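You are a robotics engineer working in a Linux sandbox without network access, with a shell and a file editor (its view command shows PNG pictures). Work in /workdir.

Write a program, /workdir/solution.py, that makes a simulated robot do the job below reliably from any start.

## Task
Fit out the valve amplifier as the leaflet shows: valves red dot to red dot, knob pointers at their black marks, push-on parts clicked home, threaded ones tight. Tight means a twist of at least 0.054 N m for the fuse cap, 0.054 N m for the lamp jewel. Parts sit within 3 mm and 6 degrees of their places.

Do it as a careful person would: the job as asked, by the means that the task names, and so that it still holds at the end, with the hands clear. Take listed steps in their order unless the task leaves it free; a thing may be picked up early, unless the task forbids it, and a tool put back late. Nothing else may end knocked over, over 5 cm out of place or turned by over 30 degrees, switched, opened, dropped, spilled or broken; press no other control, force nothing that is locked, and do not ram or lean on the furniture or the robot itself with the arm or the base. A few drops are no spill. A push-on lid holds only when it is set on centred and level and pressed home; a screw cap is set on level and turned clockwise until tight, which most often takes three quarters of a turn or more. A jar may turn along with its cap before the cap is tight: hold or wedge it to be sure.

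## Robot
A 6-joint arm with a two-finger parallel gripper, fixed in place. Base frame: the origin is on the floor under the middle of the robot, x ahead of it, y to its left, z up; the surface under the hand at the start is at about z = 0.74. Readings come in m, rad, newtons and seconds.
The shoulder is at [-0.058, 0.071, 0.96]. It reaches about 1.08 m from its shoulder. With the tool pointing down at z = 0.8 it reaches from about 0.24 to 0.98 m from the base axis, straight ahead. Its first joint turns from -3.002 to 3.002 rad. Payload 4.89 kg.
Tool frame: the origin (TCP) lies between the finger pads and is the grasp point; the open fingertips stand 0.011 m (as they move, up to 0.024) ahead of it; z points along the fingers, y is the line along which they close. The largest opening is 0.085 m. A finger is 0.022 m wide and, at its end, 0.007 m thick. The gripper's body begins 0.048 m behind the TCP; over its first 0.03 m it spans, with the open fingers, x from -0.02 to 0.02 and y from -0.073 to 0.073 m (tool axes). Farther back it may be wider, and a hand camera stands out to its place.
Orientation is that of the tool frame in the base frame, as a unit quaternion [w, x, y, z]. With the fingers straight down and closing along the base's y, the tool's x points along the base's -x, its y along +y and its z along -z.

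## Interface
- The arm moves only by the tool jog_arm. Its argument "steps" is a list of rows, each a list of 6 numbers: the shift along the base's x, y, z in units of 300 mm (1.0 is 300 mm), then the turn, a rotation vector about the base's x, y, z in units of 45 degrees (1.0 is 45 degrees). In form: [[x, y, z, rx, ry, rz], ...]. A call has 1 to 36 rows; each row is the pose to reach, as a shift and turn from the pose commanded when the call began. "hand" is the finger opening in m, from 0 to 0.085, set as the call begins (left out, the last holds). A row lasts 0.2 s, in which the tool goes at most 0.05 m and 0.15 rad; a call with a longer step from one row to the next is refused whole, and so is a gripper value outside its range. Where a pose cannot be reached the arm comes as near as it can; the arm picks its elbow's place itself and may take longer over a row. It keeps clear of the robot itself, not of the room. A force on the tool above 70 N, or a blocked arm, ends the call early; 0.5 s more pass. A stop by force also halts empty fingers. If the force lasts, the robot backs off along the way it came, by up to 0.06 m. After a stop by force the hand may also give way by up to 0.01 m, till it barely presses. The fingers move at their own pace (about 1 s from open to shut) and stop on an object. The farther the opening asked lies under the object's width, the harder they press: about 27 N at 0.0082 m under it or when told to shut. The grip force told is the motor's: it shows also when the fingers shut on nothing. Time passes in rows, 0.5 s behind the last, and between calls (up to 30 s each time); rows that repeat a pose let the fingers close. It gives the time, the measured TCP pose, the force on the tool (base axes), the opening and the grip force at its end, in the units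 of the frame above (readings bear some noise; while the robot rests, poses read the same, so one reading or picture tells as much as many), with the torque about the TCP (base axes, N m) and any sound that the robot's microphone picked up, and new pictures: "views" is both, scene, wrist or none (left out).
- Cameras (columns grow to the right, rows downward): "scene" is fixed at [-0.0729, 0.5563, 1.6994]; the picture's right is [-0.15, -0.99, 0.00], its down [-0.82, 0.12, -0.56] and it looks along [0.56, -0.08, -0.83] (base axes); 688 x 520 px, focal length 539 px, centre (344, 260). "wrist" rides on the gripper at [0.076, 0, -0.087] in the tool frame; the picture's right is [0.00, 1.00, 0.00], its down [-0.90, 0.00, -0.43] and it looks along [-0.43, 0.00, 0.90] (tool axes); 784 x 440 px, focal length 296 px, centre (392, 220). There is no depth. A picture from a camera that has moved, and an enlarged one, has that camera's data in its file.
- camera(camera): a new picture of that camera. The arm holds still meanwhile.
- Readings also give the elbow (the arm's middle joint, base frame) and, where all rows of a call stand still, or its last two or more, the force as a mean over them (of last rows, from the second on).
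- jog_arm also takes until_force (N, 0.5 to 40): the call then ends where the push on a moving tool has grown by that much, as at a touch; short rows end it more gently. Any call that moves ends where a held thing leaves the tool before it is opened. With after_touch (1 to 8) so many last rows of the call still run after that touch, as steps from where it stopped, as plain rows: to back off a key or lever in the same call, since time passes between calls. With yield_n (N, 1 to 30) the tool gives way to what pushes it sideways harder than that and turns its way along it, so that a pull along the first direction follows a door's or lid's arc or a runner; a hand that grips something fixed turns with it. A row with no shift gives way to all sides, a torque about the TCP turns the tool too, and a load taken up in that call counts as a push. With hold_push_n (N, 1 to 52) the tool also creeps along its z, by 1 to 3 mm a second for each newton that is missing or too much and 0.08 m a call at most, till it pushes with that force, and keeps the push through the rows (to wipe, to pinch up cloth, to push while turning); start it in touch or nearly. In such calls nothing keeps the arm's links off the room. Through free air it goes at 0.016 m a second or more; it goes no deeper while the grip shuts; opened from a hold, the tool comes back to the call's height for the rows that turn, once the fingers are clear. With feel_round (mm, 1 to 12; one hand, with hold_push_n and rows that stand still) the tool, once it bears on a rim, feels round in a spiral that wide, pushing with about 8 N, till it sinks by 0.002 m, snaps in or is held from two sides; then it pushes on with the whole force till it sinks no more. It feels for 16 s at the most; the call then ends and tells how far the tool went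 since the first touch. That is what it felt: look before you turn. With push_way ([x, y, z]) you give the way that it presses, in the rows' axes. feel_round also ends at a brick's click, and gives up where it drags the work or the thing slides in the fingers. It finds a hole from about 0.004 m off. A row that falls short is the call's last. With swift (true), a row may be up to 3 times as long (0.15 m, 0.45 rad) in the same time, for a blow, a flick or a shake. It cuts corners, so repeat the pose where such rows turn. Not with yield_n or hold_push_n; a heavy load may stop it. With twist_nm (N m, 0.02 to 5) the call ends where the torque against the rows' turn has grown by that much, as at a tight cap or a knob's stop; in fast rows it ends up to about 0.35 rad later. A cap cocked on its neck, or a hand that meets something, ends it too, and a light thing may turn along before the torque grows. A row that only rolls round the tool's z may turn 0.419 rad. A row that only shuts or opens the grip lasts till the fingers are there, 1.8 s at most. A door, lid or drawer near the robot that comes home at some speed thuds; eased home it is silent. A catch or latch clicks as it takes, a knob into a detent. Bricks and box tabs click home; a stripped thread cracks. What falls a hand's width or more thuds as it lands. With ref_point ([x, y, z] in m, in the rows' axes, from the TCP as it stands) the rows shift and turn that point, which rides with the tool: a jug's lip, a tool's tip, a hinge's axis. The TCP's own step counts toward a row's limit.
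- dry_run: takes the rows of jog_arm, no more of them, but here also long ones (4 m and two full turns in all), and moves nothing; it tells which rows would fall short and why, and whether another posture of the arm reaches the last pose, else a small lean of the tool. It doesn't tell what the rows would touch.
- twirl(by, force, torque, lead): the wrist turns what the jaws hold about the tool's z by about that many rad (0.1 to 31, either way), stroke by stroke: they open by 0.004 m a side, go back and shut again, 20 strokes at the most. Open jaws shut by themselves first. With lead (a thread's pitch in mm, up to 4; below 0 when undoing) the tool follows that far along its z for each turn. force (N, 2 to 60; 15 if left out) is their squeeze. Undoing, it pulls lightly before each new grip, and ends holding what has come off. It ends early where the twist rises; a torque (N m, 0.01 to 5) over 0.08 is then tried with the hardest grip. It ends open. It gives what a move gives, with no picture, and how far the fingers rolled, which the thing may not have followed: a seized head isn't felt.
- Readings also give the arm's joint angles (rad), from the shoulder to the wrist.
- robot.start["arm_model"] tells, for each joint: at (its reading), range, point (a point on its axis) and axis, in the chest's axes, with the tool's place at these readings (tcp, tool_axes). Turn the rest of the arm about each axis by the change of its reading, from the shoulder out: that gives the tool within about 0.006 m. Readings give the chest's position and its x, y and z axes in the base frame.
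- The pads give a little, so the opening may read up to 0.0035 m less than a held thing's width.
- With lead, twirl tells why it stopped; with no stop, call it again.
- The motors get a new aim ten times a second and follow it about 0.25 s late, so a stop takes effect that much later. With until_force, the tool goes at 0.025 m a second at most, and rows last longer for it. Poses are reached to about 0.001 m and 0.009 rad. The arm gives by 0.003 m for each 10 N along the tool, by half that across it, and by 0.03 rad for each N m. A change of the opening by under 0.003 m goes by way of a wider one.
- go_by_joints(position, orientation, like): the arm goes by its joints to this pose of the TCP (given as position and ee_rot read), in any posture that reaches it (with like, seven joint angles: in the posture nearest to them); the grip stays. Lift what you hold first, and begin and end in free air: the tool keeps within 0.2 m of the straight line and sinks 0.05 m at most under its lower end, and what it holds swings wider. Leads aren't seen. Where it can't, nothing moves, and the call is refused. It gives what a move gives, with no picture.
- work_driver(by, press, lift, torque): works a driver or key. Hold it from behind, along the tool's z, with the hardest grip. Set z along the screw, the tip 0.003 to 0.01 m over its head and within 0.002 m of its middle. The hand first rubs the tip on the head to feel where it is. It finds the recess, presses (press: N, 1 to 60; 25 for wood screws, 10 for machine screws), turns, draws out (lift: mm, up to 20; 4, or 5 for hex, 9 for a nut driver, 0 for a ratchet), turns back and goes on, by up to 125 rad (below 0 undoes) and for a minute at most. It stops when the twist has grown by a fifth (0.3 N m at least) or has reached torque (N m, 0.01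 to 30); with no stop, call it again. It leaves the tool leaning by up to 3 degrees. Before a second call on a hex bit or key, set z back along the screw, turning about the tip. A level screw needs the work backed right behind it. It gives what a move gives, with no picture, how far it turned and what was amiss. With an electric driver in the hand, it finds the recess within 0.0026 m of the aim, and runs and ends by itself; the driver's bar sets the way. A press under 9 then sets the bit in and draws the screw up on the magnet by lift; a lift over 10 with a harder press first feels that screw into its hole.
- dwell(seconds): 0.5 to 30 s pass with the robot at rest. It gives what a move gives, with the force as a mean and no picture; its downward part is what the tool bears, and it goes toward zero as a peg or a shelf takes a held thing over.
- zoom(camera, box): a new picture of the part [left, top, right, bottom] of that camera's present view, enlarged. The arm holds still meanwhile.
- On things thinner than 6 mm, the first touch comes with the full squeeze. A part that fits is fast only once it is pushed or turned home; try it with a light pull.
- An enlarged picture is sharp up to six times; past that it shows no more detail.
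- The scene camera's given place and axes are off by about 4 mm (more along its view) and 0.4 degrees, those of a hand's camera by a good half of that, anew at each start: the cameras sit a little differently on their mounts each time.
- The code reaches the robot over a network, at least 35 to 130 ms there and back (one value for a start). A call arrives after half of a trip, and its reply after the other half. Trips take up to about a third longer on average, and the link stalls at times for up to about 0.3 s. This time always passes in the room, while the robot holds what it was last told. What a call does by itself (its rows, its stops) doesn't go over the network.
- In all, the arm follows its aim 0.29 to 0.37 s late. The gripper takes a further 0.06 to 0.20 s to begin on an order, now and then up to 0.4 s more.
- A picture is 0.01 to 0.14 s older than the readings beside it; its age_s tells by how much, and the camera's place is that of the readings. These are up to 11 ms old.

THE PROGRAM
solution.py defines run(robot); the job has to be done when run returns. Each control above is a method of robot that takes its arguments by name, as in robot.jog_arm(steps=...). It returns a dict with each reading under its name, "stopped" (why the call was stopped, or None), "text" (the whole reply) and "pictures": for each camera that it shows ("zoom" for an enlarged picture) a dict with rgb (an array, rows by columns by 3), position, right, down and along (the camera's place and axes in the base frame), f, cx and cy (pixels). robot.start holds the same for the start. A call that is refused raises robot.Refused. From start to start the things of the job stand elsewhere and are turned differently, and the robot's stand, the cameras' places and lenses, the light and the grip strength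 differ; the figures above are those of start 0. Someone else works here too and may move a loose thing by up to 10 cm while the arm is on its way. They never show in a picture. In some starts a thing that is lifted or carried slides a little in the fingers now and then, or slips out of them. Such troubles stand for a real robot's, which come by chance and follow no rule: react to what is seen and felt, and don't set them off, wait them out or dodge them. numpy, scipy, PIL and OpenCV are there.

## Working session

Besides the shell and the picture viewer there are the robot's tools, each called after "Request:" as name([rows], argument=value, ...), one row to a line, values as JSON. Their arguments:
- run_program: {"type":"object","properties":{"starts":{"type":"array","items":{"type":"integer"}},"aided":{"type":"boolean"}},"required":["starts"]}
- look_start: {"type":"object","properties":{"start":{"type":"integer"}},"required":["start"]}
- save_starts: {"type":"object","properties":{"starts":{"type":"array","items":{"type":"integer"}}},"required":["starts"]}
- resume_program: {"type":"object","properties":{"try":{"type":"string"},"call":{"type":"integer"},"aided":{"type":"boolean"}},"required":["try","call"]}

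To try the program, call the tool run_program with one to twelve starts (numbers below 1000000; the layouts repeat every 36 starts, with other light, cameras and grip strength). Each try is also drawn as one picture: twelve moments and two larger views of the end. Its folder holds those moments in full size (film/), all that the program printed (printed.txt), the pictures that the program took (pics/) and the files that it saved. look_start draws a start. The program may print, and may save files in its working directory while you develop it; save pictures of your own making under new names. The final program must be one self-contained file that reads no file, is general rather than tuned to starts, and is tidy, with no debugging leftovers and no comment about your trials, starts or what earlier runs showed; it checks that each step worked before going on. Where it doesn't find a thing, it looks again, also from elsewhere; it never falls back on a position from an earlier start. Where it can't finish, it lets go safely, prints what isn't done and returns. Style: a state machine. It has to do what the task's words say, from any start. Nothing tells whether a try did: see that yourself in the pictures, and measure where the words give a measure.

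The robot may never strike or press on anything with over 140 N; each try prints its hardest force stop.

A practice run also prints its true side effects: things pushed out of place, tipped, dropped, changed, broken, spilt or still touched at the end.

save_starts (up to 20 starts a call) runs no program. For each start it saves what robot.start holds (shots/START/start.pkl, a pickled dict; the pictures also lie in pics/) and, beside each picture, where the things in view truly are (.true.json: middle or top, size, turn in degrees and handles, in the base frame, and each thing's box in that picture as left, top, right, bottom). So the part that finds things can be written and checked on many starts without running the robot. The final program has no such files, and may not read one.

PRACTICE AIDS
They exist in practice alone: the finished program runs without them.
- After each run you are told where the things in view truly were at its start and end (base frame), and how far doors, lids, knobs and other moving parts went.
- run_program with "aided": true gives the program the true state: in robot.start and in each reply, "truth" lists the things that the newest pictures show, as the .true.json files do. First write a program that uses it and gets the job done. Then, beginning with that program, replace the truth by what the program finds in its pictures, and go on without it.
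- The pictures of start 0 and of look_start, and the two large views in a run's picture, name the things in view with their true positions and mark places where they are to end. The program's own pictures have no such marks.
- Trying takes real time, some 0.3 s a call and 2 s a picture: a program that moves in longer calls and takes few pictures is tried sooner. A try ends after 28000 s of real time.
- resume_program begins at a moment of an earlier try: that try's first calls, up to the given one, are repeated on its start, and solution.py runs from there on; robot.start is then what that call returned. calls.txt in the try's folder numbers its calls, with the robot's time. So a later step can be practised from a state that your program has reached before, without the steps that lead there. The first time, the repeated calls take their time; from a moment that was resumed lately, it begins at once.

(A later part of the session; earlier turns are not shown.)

```bash
cd /workdir; cat dev/src/50_view.py dev/src/55_find.py
```

```text
# ---------------------------------------------------------------------------------------------------------------------
# Pictures.

class View:
    """A picture and its camera.  lens is the shared correction of that camera: shift, turn and focal length."""
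    FREE_ROWS = 240  # the fingers show below this row of the hand camera

    def __init__(self, picture, lens, rows=None):
        self.rgb, self.lens = np.ascontiguousarray(picture["rgb"][:rows, :, :3]), lens
        u, _, vt = np.linalg.svd(np.array([picture["right"], picture["down"], picture["along"]]).T)
        self.stated = np.array(picture["position"]), u @ vt, picture["f"]
        self.centre = np.array([picture["cx"], picture["cy"]])

    def camera(self):
        position, axes, f = self.stated
        turn = Rotation.from_rotvec(self.lens[3:6]).as_matrix()
        return position + axes @ self.lens[:3], axes @ turn, f * (1 + self.lens[6])

    @property
    def position(self):
        return self.camera()[0]

    def pixels(self, points):
        position, axes, f = self.camera()
        q = (points - position) @ axes
        return self.centre + f * q[..., :2] / np.maximum(q[..., 2:], 1e-3)

    def rays(self, pixels):
        _, axes, f = self.camera()
        flat = (np.asarray(pixels) - self.centre) / f
        return unit(np.concatenate([flat, np.ones_like(flat[..., :1])], -1) @ axes.T)

    def on_level(self, pixels, z):
        rays, position = self.rays(pixels), self.position
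        return position + rays * (z - position[2]) / rays[..., 2:]

    def sample(self, points, image=None):
        """The image (the picture, if none is given) at these points; nan where they are out of sight."""
        image = np.float32(self.rgb if image is None else image)
        at = np.float32(np.clip(self.pixels(points) - 0.5, -9, 9999))
        values = cv2.remap(image, at.reshape(-1, at.shape[-2], 2), None, cv2.INTER_LINEAR,
                           borderMode=cv2.BORDER_CONSTANT, borderValue=(np.nan,) * 4)
        return values.reshape(at.shape[:-1] + image.shape[2:])

    def colours(self, blur=0.8):
        """Brightness, and the logarithms of red over green and of green over blue."""
        smooth = cv2.GaussianBlur(np.float32(self.rgb), (0, 0), blur)
        red, green, blue = np.log(smooth + 3).transpose(2, 0, 1)
        return smooth.mean(2), red - green, green - blue

    def table_mask(self):
        _, warm, yellow = self.colours(1.0)
        return np.float32((warm > 0.33) & (warm - yellow > 0.25))


def level_grid(frame, half, step, z):
    """Points on a level rectangle, rows along the frame's y and columns along its x."""
    x, y = (np.arange(-round(h / step), round(h / step) + 1) * step for h in np.broadcast_to(half, 2))
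    return frame.world(np.stack(np.meshgrid(x, y), -1), z)


def blobs(mask):
    """The connected patches of a mask."""
    count, labels = cv2.connectedComponents(np.uint8(mask))
    return [labels == i for i in range(1, count)]


def table_points(views, base):
    """Points of the room's table level where the pictures show the table's colour."""
    points = level_grid(Frame(base, 0), 1.5, 4 * MM, TABLE_Z)
    mask = np.any([view.sample(points, view.table_mask()) > 0.5 for view in views], 0)
    mask = cv2.morphologyEx(np.uint8(mask), cv2.MORPH_OPEN, np.ones((5, 5)))
    _, labels, stats, _ = cv2.connectedComponentsWithStats(mask)
    return points[(mask > 0) & (stats[labels, cv2.CC_STAT_AREA] > 300)]


def find_table(views, base):
    """The table's frame and half sizes, or None."""
    points = table_points(views, base)
    if len(points) < 8000:
        return None
    centre, sizes, angle = cv2.minAreaRect(np.float32(points[:, :2]))
    yaw = np.radians(angle) + (np.pi / 2 if sizes[0] > sizes[1] else 0)
    yaw += np.pi * (heading(yaw)[:2] @ (centre - base[:2]) < 0)
    return Frame(np.r_[centre, TABLE_Z], wrap(yaw)), np.sort(sizes) / 2


def find_easel(views, table, half):
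    """The frame of the easel whose sloping sheet best explains where paper hides the table."""
    masks = []
    for view in views:
        light, warm, yellow = view.colours(1.0)
        rows, columns = np.indices(light.shape) + 0.5
        behind = table.local(view.on_level(np.stack([columns, rows], -1), TABLE_Z))
        cloth = view.table_mask()
        paper = ((abs(warm - 0.05) < 0.13) & (warm + yellow > -0.02) & (light > np.median(light[cloth > 0]))
                 & np.all(abs(behind) < half - 0.02, -1))
        masks.append(cv2.GaussianBlur(np.float32(paper) - 2 * cloth, (0, 0), 1.5))
    run = World.EASEL_HEIGHT / np.tan(World.EASEL_SLOPE)

    def scores(places, count):
        up, side = (g.ravel() for g in np.meshgrid((np.arange(count) + 0.5) / count, np.linspace(-1, 1, 2 * count)))
        ahead, yaw = heading(places[:, None, 2]), places[:, None, 2]
        points = (table.world(places[:, None, :2], TABLE_Z) + up[:, None] * World.EASEL_HEIGHT * UP
                  + (run * up - World.EASEL_HALF[0])[:, None] * ahead
                  + side[:, None] * World.EASEL_HALF[1] * heading(yaw + np.pi / 2))
        return sum(np.nansum(view.sample(points, mask), 1) for view, mask in zip(views, masks))

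    def around(middle, spans, counts):
        axes = [m + np.linspace(-span, span, count) for m, span, count in zip(middle, spans, counts)]
        return np.stack(np.meshgrid(*axes), -1).reshape(-1, 3)

    places = around((half[0] - 0.16, 0, table.yaw), (0.1, half[1] - 0.15, 0.3), (11, 41, 7))
    for count, shrink in ((8, 1), (20, 0.4), (40, 0.15), (60, 0)):
        best = places[np.argmax(scores(places, count))]
        places = around(best, shrink * np.array([0.02, 0.02, 0.1]), (7, 7, 7))
    return Frame(table.world(best[:2], TABLE_Z), best[2])


def find_deck(views, table, half):
    """The middle of the largest patch of the deck's blue."""
    points = level_grid(table, half, 4 * MM, DECK_Z)
    blue = [view.sample(points, np.float32(sum(view.colours()[1:]) < -0.04)) > 0.5 for view in views]
    density = cv2.GaussianBlur(np.float32(np.any(blue, 0)), (0, 0), 22, borderType=cv2.BORDER_CONSTANT)
    return points[density > 0.8 * density.max()].mean(0) if density.max() > 0.1 else None


def find_chassis(view, middle):
    """The chassis' frame from the row of red dots on its blue deck, or None."""
    points = level_grid(Frame(middle, 0), 0.28, 1 * MM, DECK_Z)
    _, warm, _ = view.colours(0.6)
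    warm = np.nan_to_num(view.sample(points, warm))
    around = cv2.medianBlur(np.uint8(np.clip(warm * 100 + 100, 0, 255)), 17) / 100 - 1
    count, labels, stats, _ = cv2.connectedComponentsWithStats(np.uint8((warm > around + 0.45) & (around < 0.05)))
    spots = np.array([points[labels == i].mean(0) for i in range(1, count) if 15 < stats[i, cv2.CC_STAT_AREA] < 110])
    best, best_score = None, 3.5
    for a in spots:
        for b in spots:
            for i, j in zip(*np.triu_indices(len(DOTS), 3)):
                if abs(np.linalg.norm(b - a) / (DOTS[j, 0] - DOTS[i, 0]) - 1) < 0.03:
                    frame = Frame((a + b) / 2, bearing(b - a))
                    frame.origin = frame.world(-(DOTS[i] + DOTS[j]) / 2, DECK_Z)
                    misses = np.linalg.norm(frame.world(DOTS, DECK_Z)[:, None] - spots, axis=2).min(1)
                    score = np.sum(np.exp(-(misses / (4 * MM)) ** 2))
                    if score > best_score:
                        best, best_score = frame, score
    return best


def dot_sightings(view, chassis, search):
    """(view, index, pixel) for each red dot of the chassis that shows whole within search of its place."""
    sightings, step = [], 0.2 * MM
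    for index, place in enumerate(chassis.world(DOTS, DECK_Z)):
        points = level_grid(Frame(place, 0), search + 5 * MM, step, DECK_Z)
        red, green, blue = np.nan_to_num(view.sample(points)).transpose(2, 0, 1)
        for blob in blobs(red > 1.5 * green + 5):
            if not 25 < blob.sum() * (step / MM) ** 2 < 55:
                continue
            near = ndimage.binary_dilation(blob, iterations=5)
            ring = ndimage.binary_dilation(near, iterations=3) & ~near
            shade = green + blue - red
            outside, inside = np.median(shade[ring]), np.median(shade[blob])
            if np.mean(blue[ring] > 0.9 * red[ring]) < 0.9 or green[ring].min() < 1:
                continue
            weight = np.clip((outside - shade[near]) / (outside - inside) / 0.6 - 1 / 3, 0, 1)
            spread = np.linalg.eigvalsh(np.cov(points[near][:, :2].T, aweights=weight))
            if spread[1] < 1.12 * spread[0]:
                sightings.append((view, index, view.pixels(np.average(points[near], 0, weight))))
    return sightings


def fit_chassis(sightings, chassis, lens=None):
    """The chassis' frame and the typical miss.  If lens is given, the camera's correction is fitted too, in place."""
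    doubt = np.array([4 * MM] * 3 + [0.006] * 3 + [0.005])

    def misses(x):
        prior = x[3:] / doubt * 0.1 if lens is not None else []
        if lens is not None:
            lens[:] = x[3:]
        places = Frame(x[:2], x[2]).world(DOTS, DECK_Z)
        return np.r_[np.ravel([(view.on_level(pixel, DECK_Z) - places[index])[:2] / MM
                               for view, index, pixel in sightings]), prior]

    start = np.r_[chassis.origin[:2], chassis.yaw, [] if lens is None else lens]
    rough = least_squares(misses, start, x_scale=MM, loss="soft_l1", f_scale=2)
    x = least_squares(misses, rough.x, x_scale=MM, loss="cauchy", f_scale=0.2).x
    return Frame(np.r_[x[:2], DECK_Z], x[2]), np.percentile(abs(misses(x)), 80) * MM


# ---------------------------------------------------------------------------------------------------------------------
# Finding the loose things: each guess of a thing's place is scored by the colours that its surface would cover.

UNSEEN, GROUND, TAN, BROWN, RED, WHITE, GREY, BLACK = range(8)
GLASS, CHROME, DARK, BARE = (WHITE, GREY), (WHITE, GREY, BLACK, RED), (GREY, BLACK), ()
PROFILES = {  # colours, and the (radius, height) in mm of the line that sweeps out that piece of surface
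    SMALL: [(GLASS, [(10.5, 7), (10.5, 44)]), (CHROME, [(10, 44), (8.5, 48.5), (5, 51), (0, 52)])],
    OUTPUT: [((BLACK, GROUND), [(16, 13), (16, 37)]), (GLASS, [(14.2, 38), (14.2, 72)]),
             (CHROME, [(13.7, 72), (12, 78), (7, 82.4), (0, 84)])],
    RECTIFIER: [((BROWN, GROUND), [(16, 13), (16, 38)]), (GLASS, [(15.6, 38), (15.6, 90)]),
                (CHROME, [(15, 90), (13, 96), (8, 100.3), (0, 102)])],
    SHIELD: [(GLASS, [(14.3, 58), (12, 58)]), ((WHITE,), [(12, 58), (6, 58)]), (DARK, [(6, 58), (0, 58)]),
             (BARE, [(22, 58), (18, 58)])],
    FUSE: [(GLASS, [(3, 26), (3, 32), (0, 32)]), (BARE, [(9, 22.5), (7, 22.5)])],
    CAP: [((GREY,), [(8, 22), (0, 22)]), (BARE, [(15, 22), (12, 22)])],
    JEWEL: [(GLASS, [(9.6, 11), (8, 11)]), ((RED, GROUND), [(7.5, 12), (4, 16), (0, 17)]),
            (BARE, [(15, 11), (12, 11)])],
    KNOB: [((TAN,), [(11, 3), (6, 5), (6, 15), (0, 15)])]}
VALVES = SMALL, OUTPUT, RECTIFIER
SUNK = {SMALL: 13 * MM, OUTPUT: 20 * MM, RECTIFIER: 20 * MM, FUSE: 22 * MM}  # how deep a part stands in a holder


def colour_names(view):
    light, warm, yellow = view.colours(0.7)
    cloth = view.table_mask() > 0
    shade = light / np.median(light[cloth] if cloth.sum() > 500 else light / 2)
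    return np.uint8(np.select(
        [shade < 0.42, (warm > 0.72) & (shade > 0.9), (warm > 0.33) & (yellow < 0.45 * warm),
         (warm > 0.36) & (yellow < warm), yellow > 0.18 + 0.2 * np.maximum(warm, 0), warm > 0.25, shade > 1.5],
        [BLACK, RED, GROUND, BROWN, TAN, GROUND, WHITE], GREY))


def votes(colours):
    """What each colour says for a surface that should show one of these.  Mirrored ground says nothing."""
    table = np.full(8, -0.3)
    table[[GROUND, TAN]] = -1
    if colours is BARE:
        table = np.where(np.isin(range(8), (GROUND, TAN, BLACK)), 0.0, -1.0)
    table[list(colours)], table[UNSEEN] = 1, 0
    table[GROUND] = min(table[GROUND], 0)
    return table


@dataclass
class Skin:
    """Samples of a thing's surface in its own frame: points, normals as long as their areas in mm², and votes."""
    points: np.ndarray
    normals: np.ndarray
    votes: np.ndarray

    @classmethod
    def of_part(cls, kind, sunk=0.0):
        samples = []
        for colours, line in PROFILES[kind]:
            for a, b in zip(np.array(line[:-1], float), np.array(line[1:], float)):
                rings = int(np.ceil(np.linalg.norm(b - a) / min(5, kind.radius / 3 / MM)))
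                dr, dz = (b - a) / rings
                for ring in range(rings):
                    radius, z = a + (b - a) * (ring + 0.5) / rings
                    for out in heading(np.pi / 6 * (np.arange(12) + ring / 2)) if z * MM > sunk else ():
                        samples.append(((radius * out + z * UP) * MM, (dz * out - dr * UP) * radius * np.pi / 6,
                                        votes(colours)))
        return cls(*map(np.array, zip(*samples)))

    @classmethod
    def of_holder(cls):
        half = np.r_[World.HOLDER_HALF, (HOLDER_Z - TABLE_Z) / 2] / MM
        samples, ticks = [], [np.linspace(-h, h, 2 * n + 1)[1::2] for h, n in zip(half, (47, 14, 5))]
        for axis, sign in ((0, 1), (0, -1), (1, 1), (1, -1), (2, 1)):
            face = np.stack(np.meshgrid(*ticks[:axis], [sign * half[axis]], *ticks[axis + 1:]), -1).reshape(-1, 3)
            normal = np.eye(3)[axis] * sign * 4 * np.prod(half) / half[axis] / len(face)
            samples += [((point + half[2] * UP) * MM, normal, votes((TAN,))) for point in face]
        return cls(*map(np.array, zip(*samples)))


def stance(yaws, lying):
    """Rotation matrices of things that stand with these yaws, or lie with their tops toward these headings."""
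    ahead = heading(yaws)
    left, up = np.cross(UP, ahead), np.broadcast_to(UP, ahead.shape)
    return np.stack([left, up, ahead] if lying else [ahead, left, up], -1)


class Evidence:
    """The colour names of several views, with all that is already accounted for struck out."""

    def __init__(self, views, world):
        self.views, self.world = views, world
        self.names = [colour_names(view) for view in views]
        signs = np.array([(-1, -1), (1, -1), (1, 1), (-1, 1)])
        for view, names in zip(views, self.names):
            pixels = np.stack(np.indices(names.shape)[::-1], -1) + 0.5
            beyond = np.any(abs(world.table.local(view.on_level(pixels, TABLE_Z))) > world.table_half - 4 * MM, -1)
            names[beyond & (names != GROUND) | (view.rays(pixels)[..., 2] > -0.3)] = UNSEEN
        self.strike([world.chassis.world(signs * (CHASSIS_HALF + 2 * MM), z) for z in (TABLE_Z, DECK_Z)])
        for x, y, half_x, half_y, height in TRANSFORMERS:
            self.strike([world.chassis.world((x, y) + signs * (half_x, half_y), z) for z in (DECK_Z, DECK_Z + height)])
        half = World.EASEL_HALF + 12 * MM
        self.strike([world.easel.world(signs * half, TABLE_Z),
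                     world.easel.world(signs * half * (0.3, 1) + (0.6 * half[0], 0), TABLE_Z + World.EASEL_HEIGHT)])
        for part in world.parts:
            self.strike_part(part)

    def strike(self, corners, was=range(8), becomes=UNSEEN):
        for view, names in zip(self.views, self.names):
            outline = np.int32(np.clip(view.pixels(np.vstack(corners)), -9000, 9000))
            inside = cv2.fillConvexPoly(np.zeros_like(names), cv2.convexHull(outline), 1) > 0
            names[inside & np.isin(names, was)] = becomes

    def strike_part(self, part):
        side = unit(np.cross(part.axis, [1, 1, 1]))
        angles = np.arange(16)[:, None] * np.pi / 8
        ring = (part.kind.radius + 2 * MM) * (np.cos(angles) * side + np.sin(angles) * np.cross(part.axis, side))
        self.strike([part.foot + ring, part.foot + ring + part.axis * part.kind.height], range(TAN, 8))

    def look_up(self, index, points, image):
        columns, rows = np.moveaxis(np.int32(np.clip(self.views[index].pixels(points), -1, 9000) + 1) - 1, -1, 0)
        inside = (columns >= 0) & (columns < image.shape[1]) & (rows >= 0) & (rows < image.shape[0])
        return np.where(inside, image[rows * inside, columns * inside], UNSEEN)

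    def filled(self, points):
        """Whether something shows near these points in the views that see them."""
        shown = empty = np.zeros(len(points), int)
        for index, names in enumerate(self.names):
            near = cv2.dilate(np.uint8((names > GROUND) & (names < BLACK)), np.ones((9, 9))) * TAN
            found = self.look_up(index, points, np.where(near, near, np.minimum(names, GROUND)))
            shown, empty = shown + (found == TAN), empty + (found == GROUND)
        return shown > 2 * empty

    def scores(self, skin, feet, axes):
        """The votes for each guess, summed by area over all views, and the area that was there to vote."""
        total, area = np.zeros((2, len(feet)))
        for index, view in enumerate(self.views):
            at = view.pixels(feet)
            near = np.flatnonzero(np.all((at > -150) & (at < np.add(view.rgb.shape[1::-1], 150)), 1))
            names = self.look_up(index, feet[near, None] + skin.points @ axes[near].transpose(0, 2, 1), self.names[index])
            toward = np.einsum("nij,ni->nj", axes[near], unit(view.position - feet[near] - skin.points.mean(0)[2] * UP))
            weights = np.maximum(toward @ skin.normals.T, 0) * (names != UNSEEN)
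            total[near] += np.sum(weights * skin.votes[np.arange(len(skin.votes)), names], 1)
            area[near] += weights @ (skin.votes[:, GROUND] < 0)
        return total, area

    def polish(self, skin, foot, yaw, lying, turning):
        """The best guess near the given one: its score, area, foot and yaw."""
        moves = np.stack(np.meshgrid([0, -1, 1], [0, -1, 1], [0, -1, 1] if turning else [0]), -1).reshape(-1, 3)
        pivot = skin.points.mean(0)[2] if lying else 0
        step = 4
        for _ in range(30):
            yaws = yaw + moves[:, 2] * step * 0.015
            feet = foot + moves * (step * MM, step * MM, 0) + pivot * (heading(yaw) - heading(yaws))
            total, area = self.scores(skin, feet, stance(yaws, lying))
            best = np.argmax(total)
            foot, yaw, step = feet[best], yaws[best], step if best else step / 2
            if step < 0.5:
                break
        return total[best], area[best], foot, yaw

    def holders(self):
        """The frames of the wooden holders.  Their wood then counts as ground."""
        points = level_grid(self.world.table, self.world.table_half, 2 * MM, HOLDER_Z)
        names = np.array([self.look_up(index, points, names) for index, names in enumerate(self.names)])
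        wood = np.uint8(np.sum(names == TAN, 0) > np.sum(names == GROUND, 0))
        wood = cv2.morphologyEx(wood, cv2.MORPH_CLOSE, np.ones((3, 3)))
        spots = points[::4, ::4][cv2.blur(np.float32(wood), (25, 25))[::4, ::4] > 0.35]
        skin, holders = Skin.of_holder(), []
        sparse = Skin(skin.points[::23], skin.normals[::23], skin.votes[::23])
        feet, yaws = np.repeat(spots * (1, 1, 0) + TABLE_Z * UP, 18, 0), np.tile(YAWS[:18], len(spots))
        while len(feet) and len(holders) < 4:
            best = np.argmax(self.scores(sparse, feet, stance(yaws, False))[0])
            total, area, foot, yaw = self.polish(skin, feet[best], yaws[best], False, True)
            if total < max(2500, 0.35 * area):
                break
            holders.append(Frame(foot, yaw))
            corners = np.array([(-1, -1), (1, -1), (1, 1), (-1, 1)]) * (World.HOLDER_HALF + 4 * MM)
            self.strike([holders[-1].world(corners, z) for z in (TABLE_Z, HOLDER_Z)], (TAN,), GROUND)
        return holders

    def guesses(self, kind, spots):
        """(skin, feet, yaws, lying) for each way in which a part of this kind may rest at these spots of the table."""
        clear = np.ones(len(spots), bool)
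        for holder in self.world.holders:
            clear &= np.any(abs(holder.local(spots)) > World.HOLDER_HALF, 1)
            if kind in SUNK:
                line = level_grid(holder, (85 * MM, 2 * MM), 1 * MM, HOLDER_Z - SUNK[kind]).reshape(-1, 3)
                line = line[self.filled(line + (kind.height - 2 * MM) * UP)]
                yield Skin.of_part(kind, SUNK[kind]), line, np.zeros(len(line)), False
        spots, skin = spots[clear], Skin.of_part(kind)
        feet = spots[self.filled(spots + (kind.height - 2 * MM) * UP)]
        yield skin, feet, np.zeros(len(feet)), False
        if kind in VALVES:
            middles = spots[::2] + kind.radius * UP
            middles = middles[self.filled(middles + kind.radius * UP) & self.filled(middles)]
            yaws = np.tile(YAWS[::2], len(middles))
            feet = np.repeat(middles, len(YAWS[::2]), 0) - 0.6 * kind.height * heading(yaws)
            likely = self.filled(feet + 0.4 * kind.height * heading(yaws)) & self.filled(feet + 0.8 * kind.height * heading(yaws))
            yield skin, feet[likely], yaws[likely], True

    def parts(self, wanted, spots):
        """Parts of the wanted kinds (listed once for each that is missing), the most evident first."""
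        pool, wanted, found = [], list(wanted), []
        for kind in set(wanted):
            for skin, feet, yaws, lying in self.guesses(kind, spots):
                total, area = self.scores(skin, feet, stance(yaws, lying))
                while len(total) and total.max() > 0:
                    best = np.argmax(total)
                    if total[best] > 0.15 * area[best]:
                        pool.append((kind, skin, lying, *self.polish(skin, feet[best], yaws[best], lying, lying)[2:]))
                    total[np.linalg.norm(feet - feet[best], axis=1) < kind.radius + 0.2 * kind.height * lying + 3 * MM] = 0
        while pool:
            total, area = np.array([self.scores(skin, foot[None], stance(np.array([yaw]), lying))
                                    for _, skin, lying, foot, yaw in pool])[..., 0].T
            least = np.array([0.4 * np.pi * (min(kind.radius, 11 * MM) / MM) ** 2 for kind, *_ in pool])
            good = (total > 0.4 * area) & (total > least)
            if not good.any():
                break
            kind, _, lying, foot, yaw = pool[np.argmax(total * good)]
            found.append(Part(kind, foot, heading(yaw) if lying else UP))
            found[-1].dbg = (total[np.argmax(total * good)], area[np.argmax(total * good)])
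            self.strike_part(found[-1])
            wanted.remove(kind)
            pool = [guess for guess, ok in zip(pool, good) if ok and guess[0] in wanted]
        return found
```

```bash
cd /workdir; cat dev/src/60_measure.py dev/src/70_eyes.py dev/src/80_job.py
```

```text
# ---------------------------------------------------------------------------------------------------------------------
# Measuring an upright part from close by: its outlines are matched with the picture's edges.

def ring(z, radius):
    """An outline: its height, and points with their normals as complex numbers, in mm."""
    normals = np.exp(1j * np.linspace(0, 2 * np.pi, 30 + int(12 * radius), endpoint=False))
    return z, radius * normals, normals


def strokes(z, *ends):
    """An outline of straight strokes, and of their mirror images in the part's y axis."""
    points = [np.linspace(a, b, int(2 * abs(b - a)) + 1) for a, b in ends]
    normals = np.concatenate([np.full(len(p), 1j * (b - a) / abs(b - a)) for p, (a, b) in zip(points, ends)])
    points = np.concatenate(points)
    return z, np.r_[points, -points.conj()], np.r_[normals, -normals.conj()]


OUTLINES = {
    SMALL: [ring(44.5, 10.35), ring(53, 1.75), ring(53, 1.2)],
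    OUTPUT: [ring(72.5, 14.15)],
    RECTIFIER: [ring(90.5, 15.6)],
    SHIELD: [ring(58, 5.9), ring(58, 12.95), ring(57, 14.2)],
    FUSE: [ring(31.5, 3.05)],
    CAP: [ring(22, 7.45)],
    JEWEL: [ring(11, 9.5), ring(11, 7.8)],
    KNOB: [ring(2.5, 10.95), strokes(15, (0.8 + 0j, 0.8 + 15.8j), (0j, 0.8 + 0j), (15.8j, 0.8 + 15.8j)),
           strokes(14.5, (-13j, 4 - 13j), (4.5 - 12.5j, 5.2 - 5j), (5 + 5j, 1.4 + 16j))]}
DOME_DOTS = {SMALL: (7.7 * MM, 49.8 * MM), OUTPUT: (10 * MM, 80.8 * MM), RECTIFIER: (11.7 * MM, 98.3 * MM)}  # radius, height
FINE = 0.1 * MM


def edge_field(view, middle, z, half):
    """Edges on a level patch, as complex numbers whose angle is twice the edge's normal."""
    patch = view.sample(level_grid(Frame(middle, 0), half, FINE, z))
    smooth = cv2.GaussianBlur(np.log(patch + 12), (0, 0), 1.5)
    slope = np.gradient(smooth, axis=1) + 1j * np.gradient(smooth, axis=0)
    field = np.nan_to_num(np.mean(slope ** 2, 2))
    return field / (abs(field) + 0.012 ** 2) ** 0.85 * 0.1 ** -0.3


def match_outlines(view, kind, foot, yaws, search):
    """The foot (within search of the given one) and the yaw that fit the edges best, and how well: 0 to about 1."""
    reach, room = int(round((kind.radius + 2 * MM) / FINE)), int(round(search / FINE))
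    fields = [edge_field(view, foot, foot[2] + z * MM, (reach + room) * FINE) for z, _, _ in OUTLINES[kind]]
    best = -np.inf, foot, 0.0
    for yaw in yaws:
        score = 0
        for field, (_, points, normals) in zip(fields, OUTLINES[kind]):
            kernel, at = np.zeros((2 * reach + 1,) * 2, complex), points * np.exp(1j * yaw) * MM / FINE
            np.add.at(kernel, (reach + np.int32(at.imag.round()), reach + np.int32(at.real.round())),
                      (normals * np.exp(1j * yaw)) ** 2)
            score += cv2.matchTemplate(np.float32(np.dstack([field.real, field.imag])),
                                       np.float32(np.dstack([kernel.real, kernel.imag])), cv2.TM_CCORR)
        score = cv2.GaussianBlur(score, (0, 0), 0.8) / sum(len(points) for _, points, _ in OUTLINES[kind])
        row, column = np.unravel_index(np.argmax(score), score.shape)
        if score[row, column] > best[0]:
            best = score[row, column], foot + np.array([column - room, row - room, 0]) * FINE, yaw
    return best[1], best[2], best[0]


def redness(rgb):
    red, green, blue = np.moveaxis(np.nan_to_num(rgb), -1, 0)
    return np.log(red + 12) - np.log(np.maximum(green, blue) + 12)


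def dome_dot_yaw(view, kind, foot):
    """The yaw of an upright valve from the red dot on its dome, or None."""
    radius, height = DOME_DOTS[kind]
    points = level_grid(Frame(foot, 0), radius + 4 * MM, FINE, foot[2] + height)
    off = abs(np.linalg.norm((points - foot)[..., :2], axis=-1) - radius)
    rgb = np.nan_to_num(view.sample(points))
    red = cv2.GaussianBlur(rgb[..., 0] - 1.6 * rgb[..., 1:].max(-1), (0, 0), 1.5)
    core = cv2.GaussianBlur(red, (0, 0), 8) * (off < 1 * MM)
    peak = np.unravel_index(np.argmax(core), core.shape)
    dot = (red > 0.4 * core[peak]) & (np.linalg.norm(points - points[peak], axis=-1) < 4.5 * MM)
    if core[peak] < 12 or not 12 < dot.sum() * (FINE / MM) ** 2 < 32:
        return None
    return wrap(bearing(points[dot].mean(0) - foot) + np.pi / 2)


def pointer_yaw(view, foot):
    """The rough yaw of a knob: the way in which a dark line runs between light flanks."""
    yaws = np.radians(np.arange(0, 360, 3))
    best = -np.inf, foot, 0.0
    for shift in level_grid(Frame(np.zeros(3), 0), 3 * MM, 0.75 * MM, 0).reshape(-1, 3):
        middle = foot + shift + KNOB.height * UP + np.linspace(1.5, 11, 12)[:, None, None] * MM * heading(yaws + np.pi / 2)
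        line, left, right, tail = (np.nan_to_num(view.sample(points, view.rgb[..., 1])).mean(0) for points in (
            middle, middle + 1.7 * MM * heading(yaws), middle - 1.7 * MM * heading(yaws),
            middle - 12.5 * MM * heading(yaws + np.pi / 2)))
        score = np.minimum(np.minimum(left, right), tail) - line
        if score.max() > best[0]:
            best = score.max(), foot + shift, yaws[np.argmax(score)]
    return best[1:]


def measure_upright(view, kind, foot, search):
    """(foot, yaw, quality) of an upright part within search of foot.  The yaw is None where it should but doesn't show."""
    if kind is KNOB:
        foot, yaw = pointer_yaw(view, foot)
        foot, yaw, _ = match_outlines(view, kind, foot, yaw + np.radians(np.arange(-9, 10, 1.5)), 2.5 * MM)
        return match_outlines(view, kind, foot, yaw + np.radians(np.arange(-1.2, 1.3, 0.4)), 0.5 * MM)
    foot, yaw, quality = match_outlines(view, kind, foot, [0.0], search)
    return foot, dome_dot_yaw(view, kind, foot) if kind in VALVES else yaw, quality


def held_yaw(view, kind, foot, yaw, hand_yaw):
    """The yaw of an upright valve in the hand from its red dot, allowing for a slide; None if the dot doesn't tell."""
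    radius, height = DOME_DOTS[kind]

    def dot(x):
        return foot + x[1] * heading(hand_yaw) + (height + x[2]) * UP + radius * heading(x[0] - np.pi / 2)

    expected = dot((yaw, 0, 0))
    sight = unit(expected - view.position)
    across = unit(np.cross(sight, heading(hand_yaw + np.pi / 2)))
    ticks = np.arange(-90, 91)[:, None] * FINE
    points = expected + ticks[:, None] * across + ticks * np.cross(sight, across)
    red = cv2.GaussianBlur(redness(view.sample(points)), (0, 0), 1.5)
    core = cv2.GaussianBlur(red, (0, 0), 6)
    level = min(0.85, 0.5 + 0.25 * core[20:-20, 20:-20].max())
    for blob in sorted(blobs(red > level), key=lambda blob: -core[blob].max()):
        if 10 < blob.sum() * (FINE / MM) ** 2 < 34 and not (blob[[0, -1]].any() or blob[:, [0, -1]].any()):
            pixel = view.pixels(points[blob].mean(0))
            scale = view.camera()[2] / np.linalg.norm(expected - view.position) * 0.1 * MM
            fit = least_squares(lambda x: np.r_[(view.pixels(dot(x)) - pixel) / scale, (x[0] - yaw) / 0.3,
                                                x[1] / (0.8 * MM), x[2] / (3 * MM)], (yaw, 0, 0), x_scale=(0.1, MM, MM))
            doubt = np.sqrt(np.linalg.inv(fit.jac.T @ fit.jac)[0, 0])
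            return fit.x[0], doubt, fit.x[1:], blob.sum() * 0.01, core[blob].max()
    return None


# ---------------------------------------------------------------------------------------------------------------------
# Looking round.

class Eyes:
    """Takes the hand camera to where things can be seen, and keeps the world up to date."""

    def __init__(self, robot, arm, planner):
        self.robot, self.arm, self.planner, self.world = robot, arm, planner, planner.world
        self.lens = np.zeros(7)
        self.wide = robot.start["pictures"]["wrist"]

    def go(self, goal, opening=None):
        """Takes the empty hand to goal along a clear route."""
        for _ in range(3):
            route = self.planner.route(self.arm.aim, goal, max(self.arm.opening, opening or 0))
            if route and self.arm.follow(route, hand=opening):
                return
            self.arm.line(raised(self.arm.aim, 0.04))
        raise Trouble("the hand could not get to its place")

    def picture(self):
        return View(self.robot.camera(camera="wrist")["pictures"]["wrist"], self.lens, View.FREE_ROWS)

    def zoom(self, points, margin=0.0, rows=View.FREE_ROWS):
        """An enlarged picture of these points with a margin round them, as far as they are in sight."""
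        arm, wide = self.arm, self.wide
        q = (np.atleast_2d(points) - arm.position - arm.axes @ CAMERA_PLACE) @ arm.axes @ CAMERA_AXES
        q[:, 2] = np.maximum(q[:, 2], 0.05)
        at, pad = wide["f"] * q[:, :2] / q[:, 2:] + [wide["cx"], wide["cy"]], wide["f"] * margin / q[:, 2:]
        size = np.array([wide["rgb"].shape[1], rows])
        low, high = np.clip((at - pad).min(0), 0, size - 40), np.clip((at + pad).max(0), 40, size)
        picture = self.robot.zoom(camera="wrist", box=[int(v) for v in (*low, *high)])["pictures"]["zoom"]
        return View(picture, self.lens, int(picture["cy"] + (rows - wide["cy"]) * picture["f"] / wide["f"]))

    def aim_at(self, target, distance, direction=UP, yaw=None, yaw_weight=0.1):
        yaw = self.arm.aim[3] if yaw is None else yaw
        pose = self.planner.viewpoint(target, distance, unit(direction), yaw, self.arm.opening, yaw_weight)
        if pose is None:
            raise Trouble("there is no clear place to look from")
        self.go(pose)

    def overview(self, attempt):
        """Finds the table, the chassis and the leaflet's easel from high above."""
        arm, world, base = self.arm, self.world, self.world.kinematics.shoulder
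        pictures = self.robot.start["pictures"]
        seen = table_points([View(pictures["scene"], np.zeros(7)), View(self.wide, self.lens, View.FREE_ROWS)], base)
        middle = (seen.mean(0) if len(seen) else arm.position) - base
        ahead = bearing(middle)
        place = base + heading(ahead) * np.clip(np.hypot(*middle[:2]) - 0.2 + 0.06 * attempt, 0.4, 0.65)
        place[2] = TABLE_Z + 0.52 - 0.04 * attempt
        arm.follow([np.r_[place, arm.aim[3:]]], hand=0.04)
        views = []
        for turn, tilt in ((0, 0), (0.5, 0.35), (-0.5, 0.35)):
            arm.follow(world.kinematics.unwound(np.r_[place, ahead + turn, tilt]))
            views.append(self.picture())
        table = find_table(views, base)
        if table is None:
            raise Trouble("the table was not found")
        world.table, world.table_half = table
        self.overviews = views
        world.easel, deck = find_easel(views, *table), find_deck(views, *table)
        if deck is not None:
            self.aim_at(deck, 0.42)
            world.chassis = find_chassis(self.zoom(deck, 0.2), deck)
        if world.chassis is None:
            raise Trouble("the chassis was not found")

    def calibrate(self):
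        """Looks at the chassis' dots from many sides, and fits the chassis' place and the camera's errors to them."""
        world, views = self.world, []
        ahead = bearing(world.chassis.origin - world.kinematics.shoulder)
        for k, turn in enumerate(np.linspace(2.5, -2.5, 8)):
            target = world.chassis.world(((-0.105, 0.085)[k // 2 % 2], -0.03), DECK_Z)
            side = heading(world.chassis.yaw - np.pi / 2 + (-0.9, 0, 0.9)[k % 3])
            self.aim_at(target, (0.2, 0.3)[k % 2], UP + 0.3 * side, ahead + turn, 1.5)
            views.append(self.zoom(target, (0.075, 0.15)[k % 2]))
        for search in (18 * MM, 3 * MM):
            sightings = [s for view in views for s in dot_sightings(view, world.chassis, search)]
            if len(sightings) < 12:
                raise Trouble("too few of the chassis' dots were seen")
            world.chassis, miss = fit_chassis(sightings, world.chassis, self.lens)
        if miss > 0.4 * MM:
            raise Trouble("the camera could not be calibrated")
        self.calibration = len(sightings), miss

    def survey_views(self):
        world, views = self.world, []
        for row, u in enumerate((-0.62, 0, 0.55)):
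            for v in (-0.72, -0.24, 0.24, 0.72)[::(-1) ** row]:
                target = world.table.world(world.table_half * (u, v), TABLE_Z)
                if world.easel_gap(target[None])[0] > -0.01:
                    self.aim_at(target, 0.4, UP, world.table.yaw, 0.5)
                    views.append(self.zoom(target, 0.19))
        return views


# ---------------------------------------------------------------------------------------------------------------------
# The job.

class Job:
    """A state machine: each state is a method that does one step, checks it and returns the next state."""

    def __init__(self, robot, eyes=Eyes):
        self.world = World(Kinematics(robot.start))
        self.planner = Planner(self.world)
        self.arm = Arm(robot, self.world.kinematics)
        self.eyes = eyes(robot, self.arm, self.planner)
        self.todo, self.undone = list(STEPS), []
        self.troubles = self.stagings = 0
        self.part = self.grip = self.held = None

    def run(self):
        state = self.find_bench
        while state:
            try:
                L('STATE', state.__name__, self.part and self.part.kind.name, 't', self.arm.robot.t, 'call', self.arm.robot.n)
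                self.arm.robot.tag = state.__name__
                state = state()
            except Trouble as trouble:
                L('TROUBLE', trouble)
                self.troubles += 1
                state = self.recover
        for kind, _ in self.undone + self.todo:
            print(f"Not done: {kind.name}")

    def find_bench(self):
        self.arm.robot.tag = 'overview'; self.eyes.overview(self.troubles); self.arm.robot.tag = 'calib'
        self.eyes.calibrate()
        return self.survey

    def survey(self):
        self.eyes.survey()
        return self.choose

    def choose(self):
        if not self.todo:
            return self.finish
        kind, _ = self.todo[0]
        loose = [part for part in self.world.parts if part.kind is kind and not part.fitted]
        if not loose:
            raise Trouble(f"no {kind.name} was found")
        self.part = min(loose, key=lambda part: (not part.upright, np.linalg.norm(part.foot - self.seat())))
        return self.check_chassis

    def seat(self):
        kind, place = self.todo[0]
        return self.world.chassis.world(place, DECK_Z + kind.seat)

    def under(self):
        """The fitted parts that the present one goes over."""
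        return [part for part in self.world.parts
                if part.fitted and np.linalg.norm((part.foot - self.seat())[:2]) < 10 * MM]

    def check_chassis(self):
        return self.measure

    def measure(self):
        self.eyes.measure(self.part)
        return self.plan

    def plan(self):
        part = self.part
        direct = part.upright and self.planner.direct(part, self.seat(), self.world.chassis.yaw, self.under())
        if direct:
            self.grip, self.goal_yaw = direct
            self.pick_pose, self.goal, self.arrive = self.grip.pose(part.foot, part.yaw), self.seat(), self.enter
        else:
            self.stagings += 1
            if self.stagings > 3:
                raise Trouble('too many')
            staging = next(self.planner.staging(part), None)
            if not staging:
                raise Trouble(f"there is no room to grip the {part.kind.name}")
            self.grip, self.pick_pose, self.goal, self.goal_yaw = staging
            self.arrive = self.set_down
        L('plan', self.arrive.__name__, 'tilt', np.degrees(self.grip.tilt), 'width', self.grip.width, self.pick_pose, self.goal)
        return self.pick

    def pick(self):
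        arm, part, grip = self.arm, self.part, self.grip
        rise = self.planner.pick_rise(part) if part.upright else 50 * MM
        self.eyes.go(raised(self.pick_pose, rise), grip.width + SLACK)
        self.eyes.snap(part, 'before')
        if not arm.line(raised(self.pick_pose, 3 * MM), step=5 * MM, until_force=6):
            raise Trouble("the fingers met something on the way down")
        arm.line(shifted(arm.aim, self.pick_pose[:3] - arm.position), step=1 * MM)
        error = self.pick_pose[:3] - arm.position
        if np.linalg.norm(error) > 0.9 * MM:
            arm.line(shifted(arm.aim, 0.8 * error), step=1 * MM)
        arm.set_hand(0)
        L('gripped', (arm.position - self.pick_pose[:3]) * 1000, arm.width, arm.force)
        if abs(arm.width - grip.width) > 2.5 * MM:
            raise Trouble(f"the {part.kind.name} is not between the fingers")
        nominal = tool_axes(self.pick_pose).T @ (part.foot - self.pick_pose[:3])
        self.held = arm.axes.T @ (part.foot - arm.position)
        self.held[1] = nominal[1]
        self.eyes.snap(part, 'gripped', self.held)
        if not arm.line(raised(arm.aim, rise), step=8 * MM):
            raise Trouble(f"the {part.kind.name} did not come up")
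        return self.carry

    def foot(self):
        """Where the held part's foot is."""
        return self.arm.position + self.arm.axes @ self.held

    def load(self):
        kind, axis = self.part.kind, tool_axes(self.grip.pose(np.zeros(3), 0.0))[2]
        ends = min(kind.radius, kind.height / 2)
        return np.array([np.r_[self.held + h * axis, kind.radius] for h in np.linspace(ends, kind.height - ends, 4)])

    def carry(self):
        arm, part = self.arm, self.part
        rise = self.planner.place_rise(part.kind) if self.arrive == self.enter else 30 * MM
        goal = raised(self.grip.pose(self.goal, self.goal_yaw), rise)
        route = self.planner.route(arm.aim, goal, self.grip.width, (part,), self.load())
        if not route or not arm.follow(route):
            raise Trouble(f"the {part.kind.name} could not be carried")
        self.eyes.snap(part, 'carried', self.held)
        return self.arrive

    def steer(self, target, tolerance):
        """Brings the held part's foot to target in free air."""
        arm = self.arm
        for attempt in range(3):
            error = target - self.foot()
            L('  steer', error * 1000)
            if np.hypot(*error[:2]) < tolerance * (1 + 0.3 * attempt) and abs(error[2]) < 1 * MM:
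                return
            step = np.clip(np.linalg.norm(error) / 5, 0.3 * MM, 4 * MM)
            if not arm.line(shifted(arm.aim, error * (1 if attempt < 2 else 0.7)), step=step, hold=2):
                raise Trouble(f"the {self.part.kind.name} met something")

    def set_down(self):
        arm = self.arm
        self.steer(self.goal + 5 * MM * UP, 1.5 * MM)
        arm.line(raised(arm.aim, -12 * MM), step=0.6 * MM, until_force=1.5)
        L('set down', (self.foot() - self.goal) * 1000, arm.force)
        self.part.foot, self.part.axis, self.part.yaw = self.goal, UP, self.goal_yaw
        self.let_go(self.planner.pick_rise(self.part))
        return self.measure

    def let_go(self, rise):
        self.arm.set_hand(self.grip.width + SLACK)
        self.held = None
        self.arm.line(raised(self.arm.aim, rise), step=10 * MM)

    def enter(self):
        arm, kind = self.arm, self.part.kind
        rim = self.goal + (kind.rim - kind.seat) * UP
        for attempt in range(4):
            self.steer(rim + 2.5 * MM * UP, (0.35 if kind is KNOB else 0.6) * MM)
            arm.line(raised(arm.aim, rim[2] - 1.5 * MM - self.foot()[2]), step=0.6 * MM, hold=3)
            L('  probe', (self.foot() - rim) * 1000, arm.force)
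            if arm.force[2] < 2:
                return self.press
            arm.jog(arm.aim[None], hold=2, hold_push_n=5, feel_round=3, push_way=[0, 0, -1])
            arm.aim, arm.aim_axes = arm.pose, arm.axes
            L('  felt', (self.foot() - rim) * 1000, arm.force)
            if self.foot()[2] < rim[2] - 2 * MM:
                return self.press
            arm.line(raised(arm.aim, 4 * MM), step=1 * MM, hold=2)
            self.eyes.snap(self.part, 'blocked', self.held)
        raise Trouble(f"the {kind.name} does not go into its place")

    def press(self):
        arm, kind = self.arm, self.part.kind
        for attempt in range(6):
            depth = self.foot()[2] - self.goal[2]
            push = kind.push * (1 + 0.1 * attempt)
            if depth > 16 * MM and attempt == 0:
                arm.line(raised(arm.aim, 12 * MM - depth), step=2.5 * MM, until_force=6, hold=2)
            else:
                arm.line(raised(arm.aim, -depth - 0.4 * MM * push), step=0.8 * MM, until_force=push)
            click = arm.heard("snap")
            force = arm.feel()
            L('  press', (self.foot() - self.goal) * 1000, force, click)
            if np.linalg.norm(force) > 2:
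                arm.line(shifted(arm.aim, force * Arm.GIVE))
            if self.foot()[2] - self.goal[2] < 1 * MM:
                break
        return self.tighten if kind.threaded else self.release

    def tighten(self):
        arm, width = self.arm, self.grip.width
        centre = self.goal + arm.aim[:3] - arm.position
        arm.line(raised(arm.aim, -0.8 * MM))
        room, back = self.planner.turning_window(arm.aim, centre, width + STROKE_SLACK, (self.part, *self.under()))
        L('window', room, back)
        stroke, total = min(room + back, 2.8), 0

        def turn(angle, rate=0.14, **options):
            return arm.jog(turned(arm.aim, centre, np.linspace(0, angle, int(abs(angle) / rate) + 2)[1:]), **options)

        while total < 10 * np.pi:
            yaw = arm.aim[3]
            done = room > 0.1 and not turn(-room, twist_nm=0.08)
            total, room = total + wrap(yaw - arm.aim[3]), room - wrap(yaw - arm.aim[3])
            L('  stroke', total, (arm.position - self.goal) * 1000, arm.force, arm.torque, done)
            arm.set_hand(width + STROKE_SLACK)
            turn(stroke - room)
            room = stroke
            arm.set_hand(0)
            if done:
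                for k in range(5):
                    turn(-0.09, 0.05, hold=2)
                    L('  torque', arm.torque[2] - np.cross(self.goal - arm.position, arm.force)[2], arm.force)
                self.eyes.snap(self.part, 'tight', self.held)
                arm.set_hand(width + STROKE_SLACK)
                arm.set_hand(0)
                self.eyes.snap(self.part, 'tight', self.held)
                for k in range(6):
                    turn(0.03, 0.05, hold=2)
                    L('  undo', arm.torque[2] - np.cross(self.goal - arm.position, arm.force)[2], arm.force)
                self.eyes.snap(self.part, 'tight', self.held)
                turn(-0.27)
                break
        return self.release

    def release(self):
        part = self.part
        part.foot, part.axis, part.yaw, part.fitted = self.goal, UP, self.goal_yaw, True
        self.let_go(self.planner.place_rise(part.kind))
        return self.verify

    def verify(self):
        self.eyes.verify(self.part)
        self.todo.pop(0)
        self.troubles = self.stagings = 0
        return self.choose

    def recover(self):
        self.eyes.snap(self.part, 'trouble', self.held)
        if self.held is not None and self.arm.width > self.grip.width - 3 * MM:
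            return None
        self.held = None
        self.arm.line(raised(self.arm.aim, 0.04), hand=max(0.03, self.arm.width + SLACK))
        if self.troubles > 2:
            self.undone.append(self.todo.pop(0))
            self.troubles = self.stagings = 0
        return self.survey

    def finish(self):
        self.eyes.aim_at(self.world.chassis.origin, 0.35)
        self.eyes.zoom(self.world.chassis.origin, 0.2)
        return None
```

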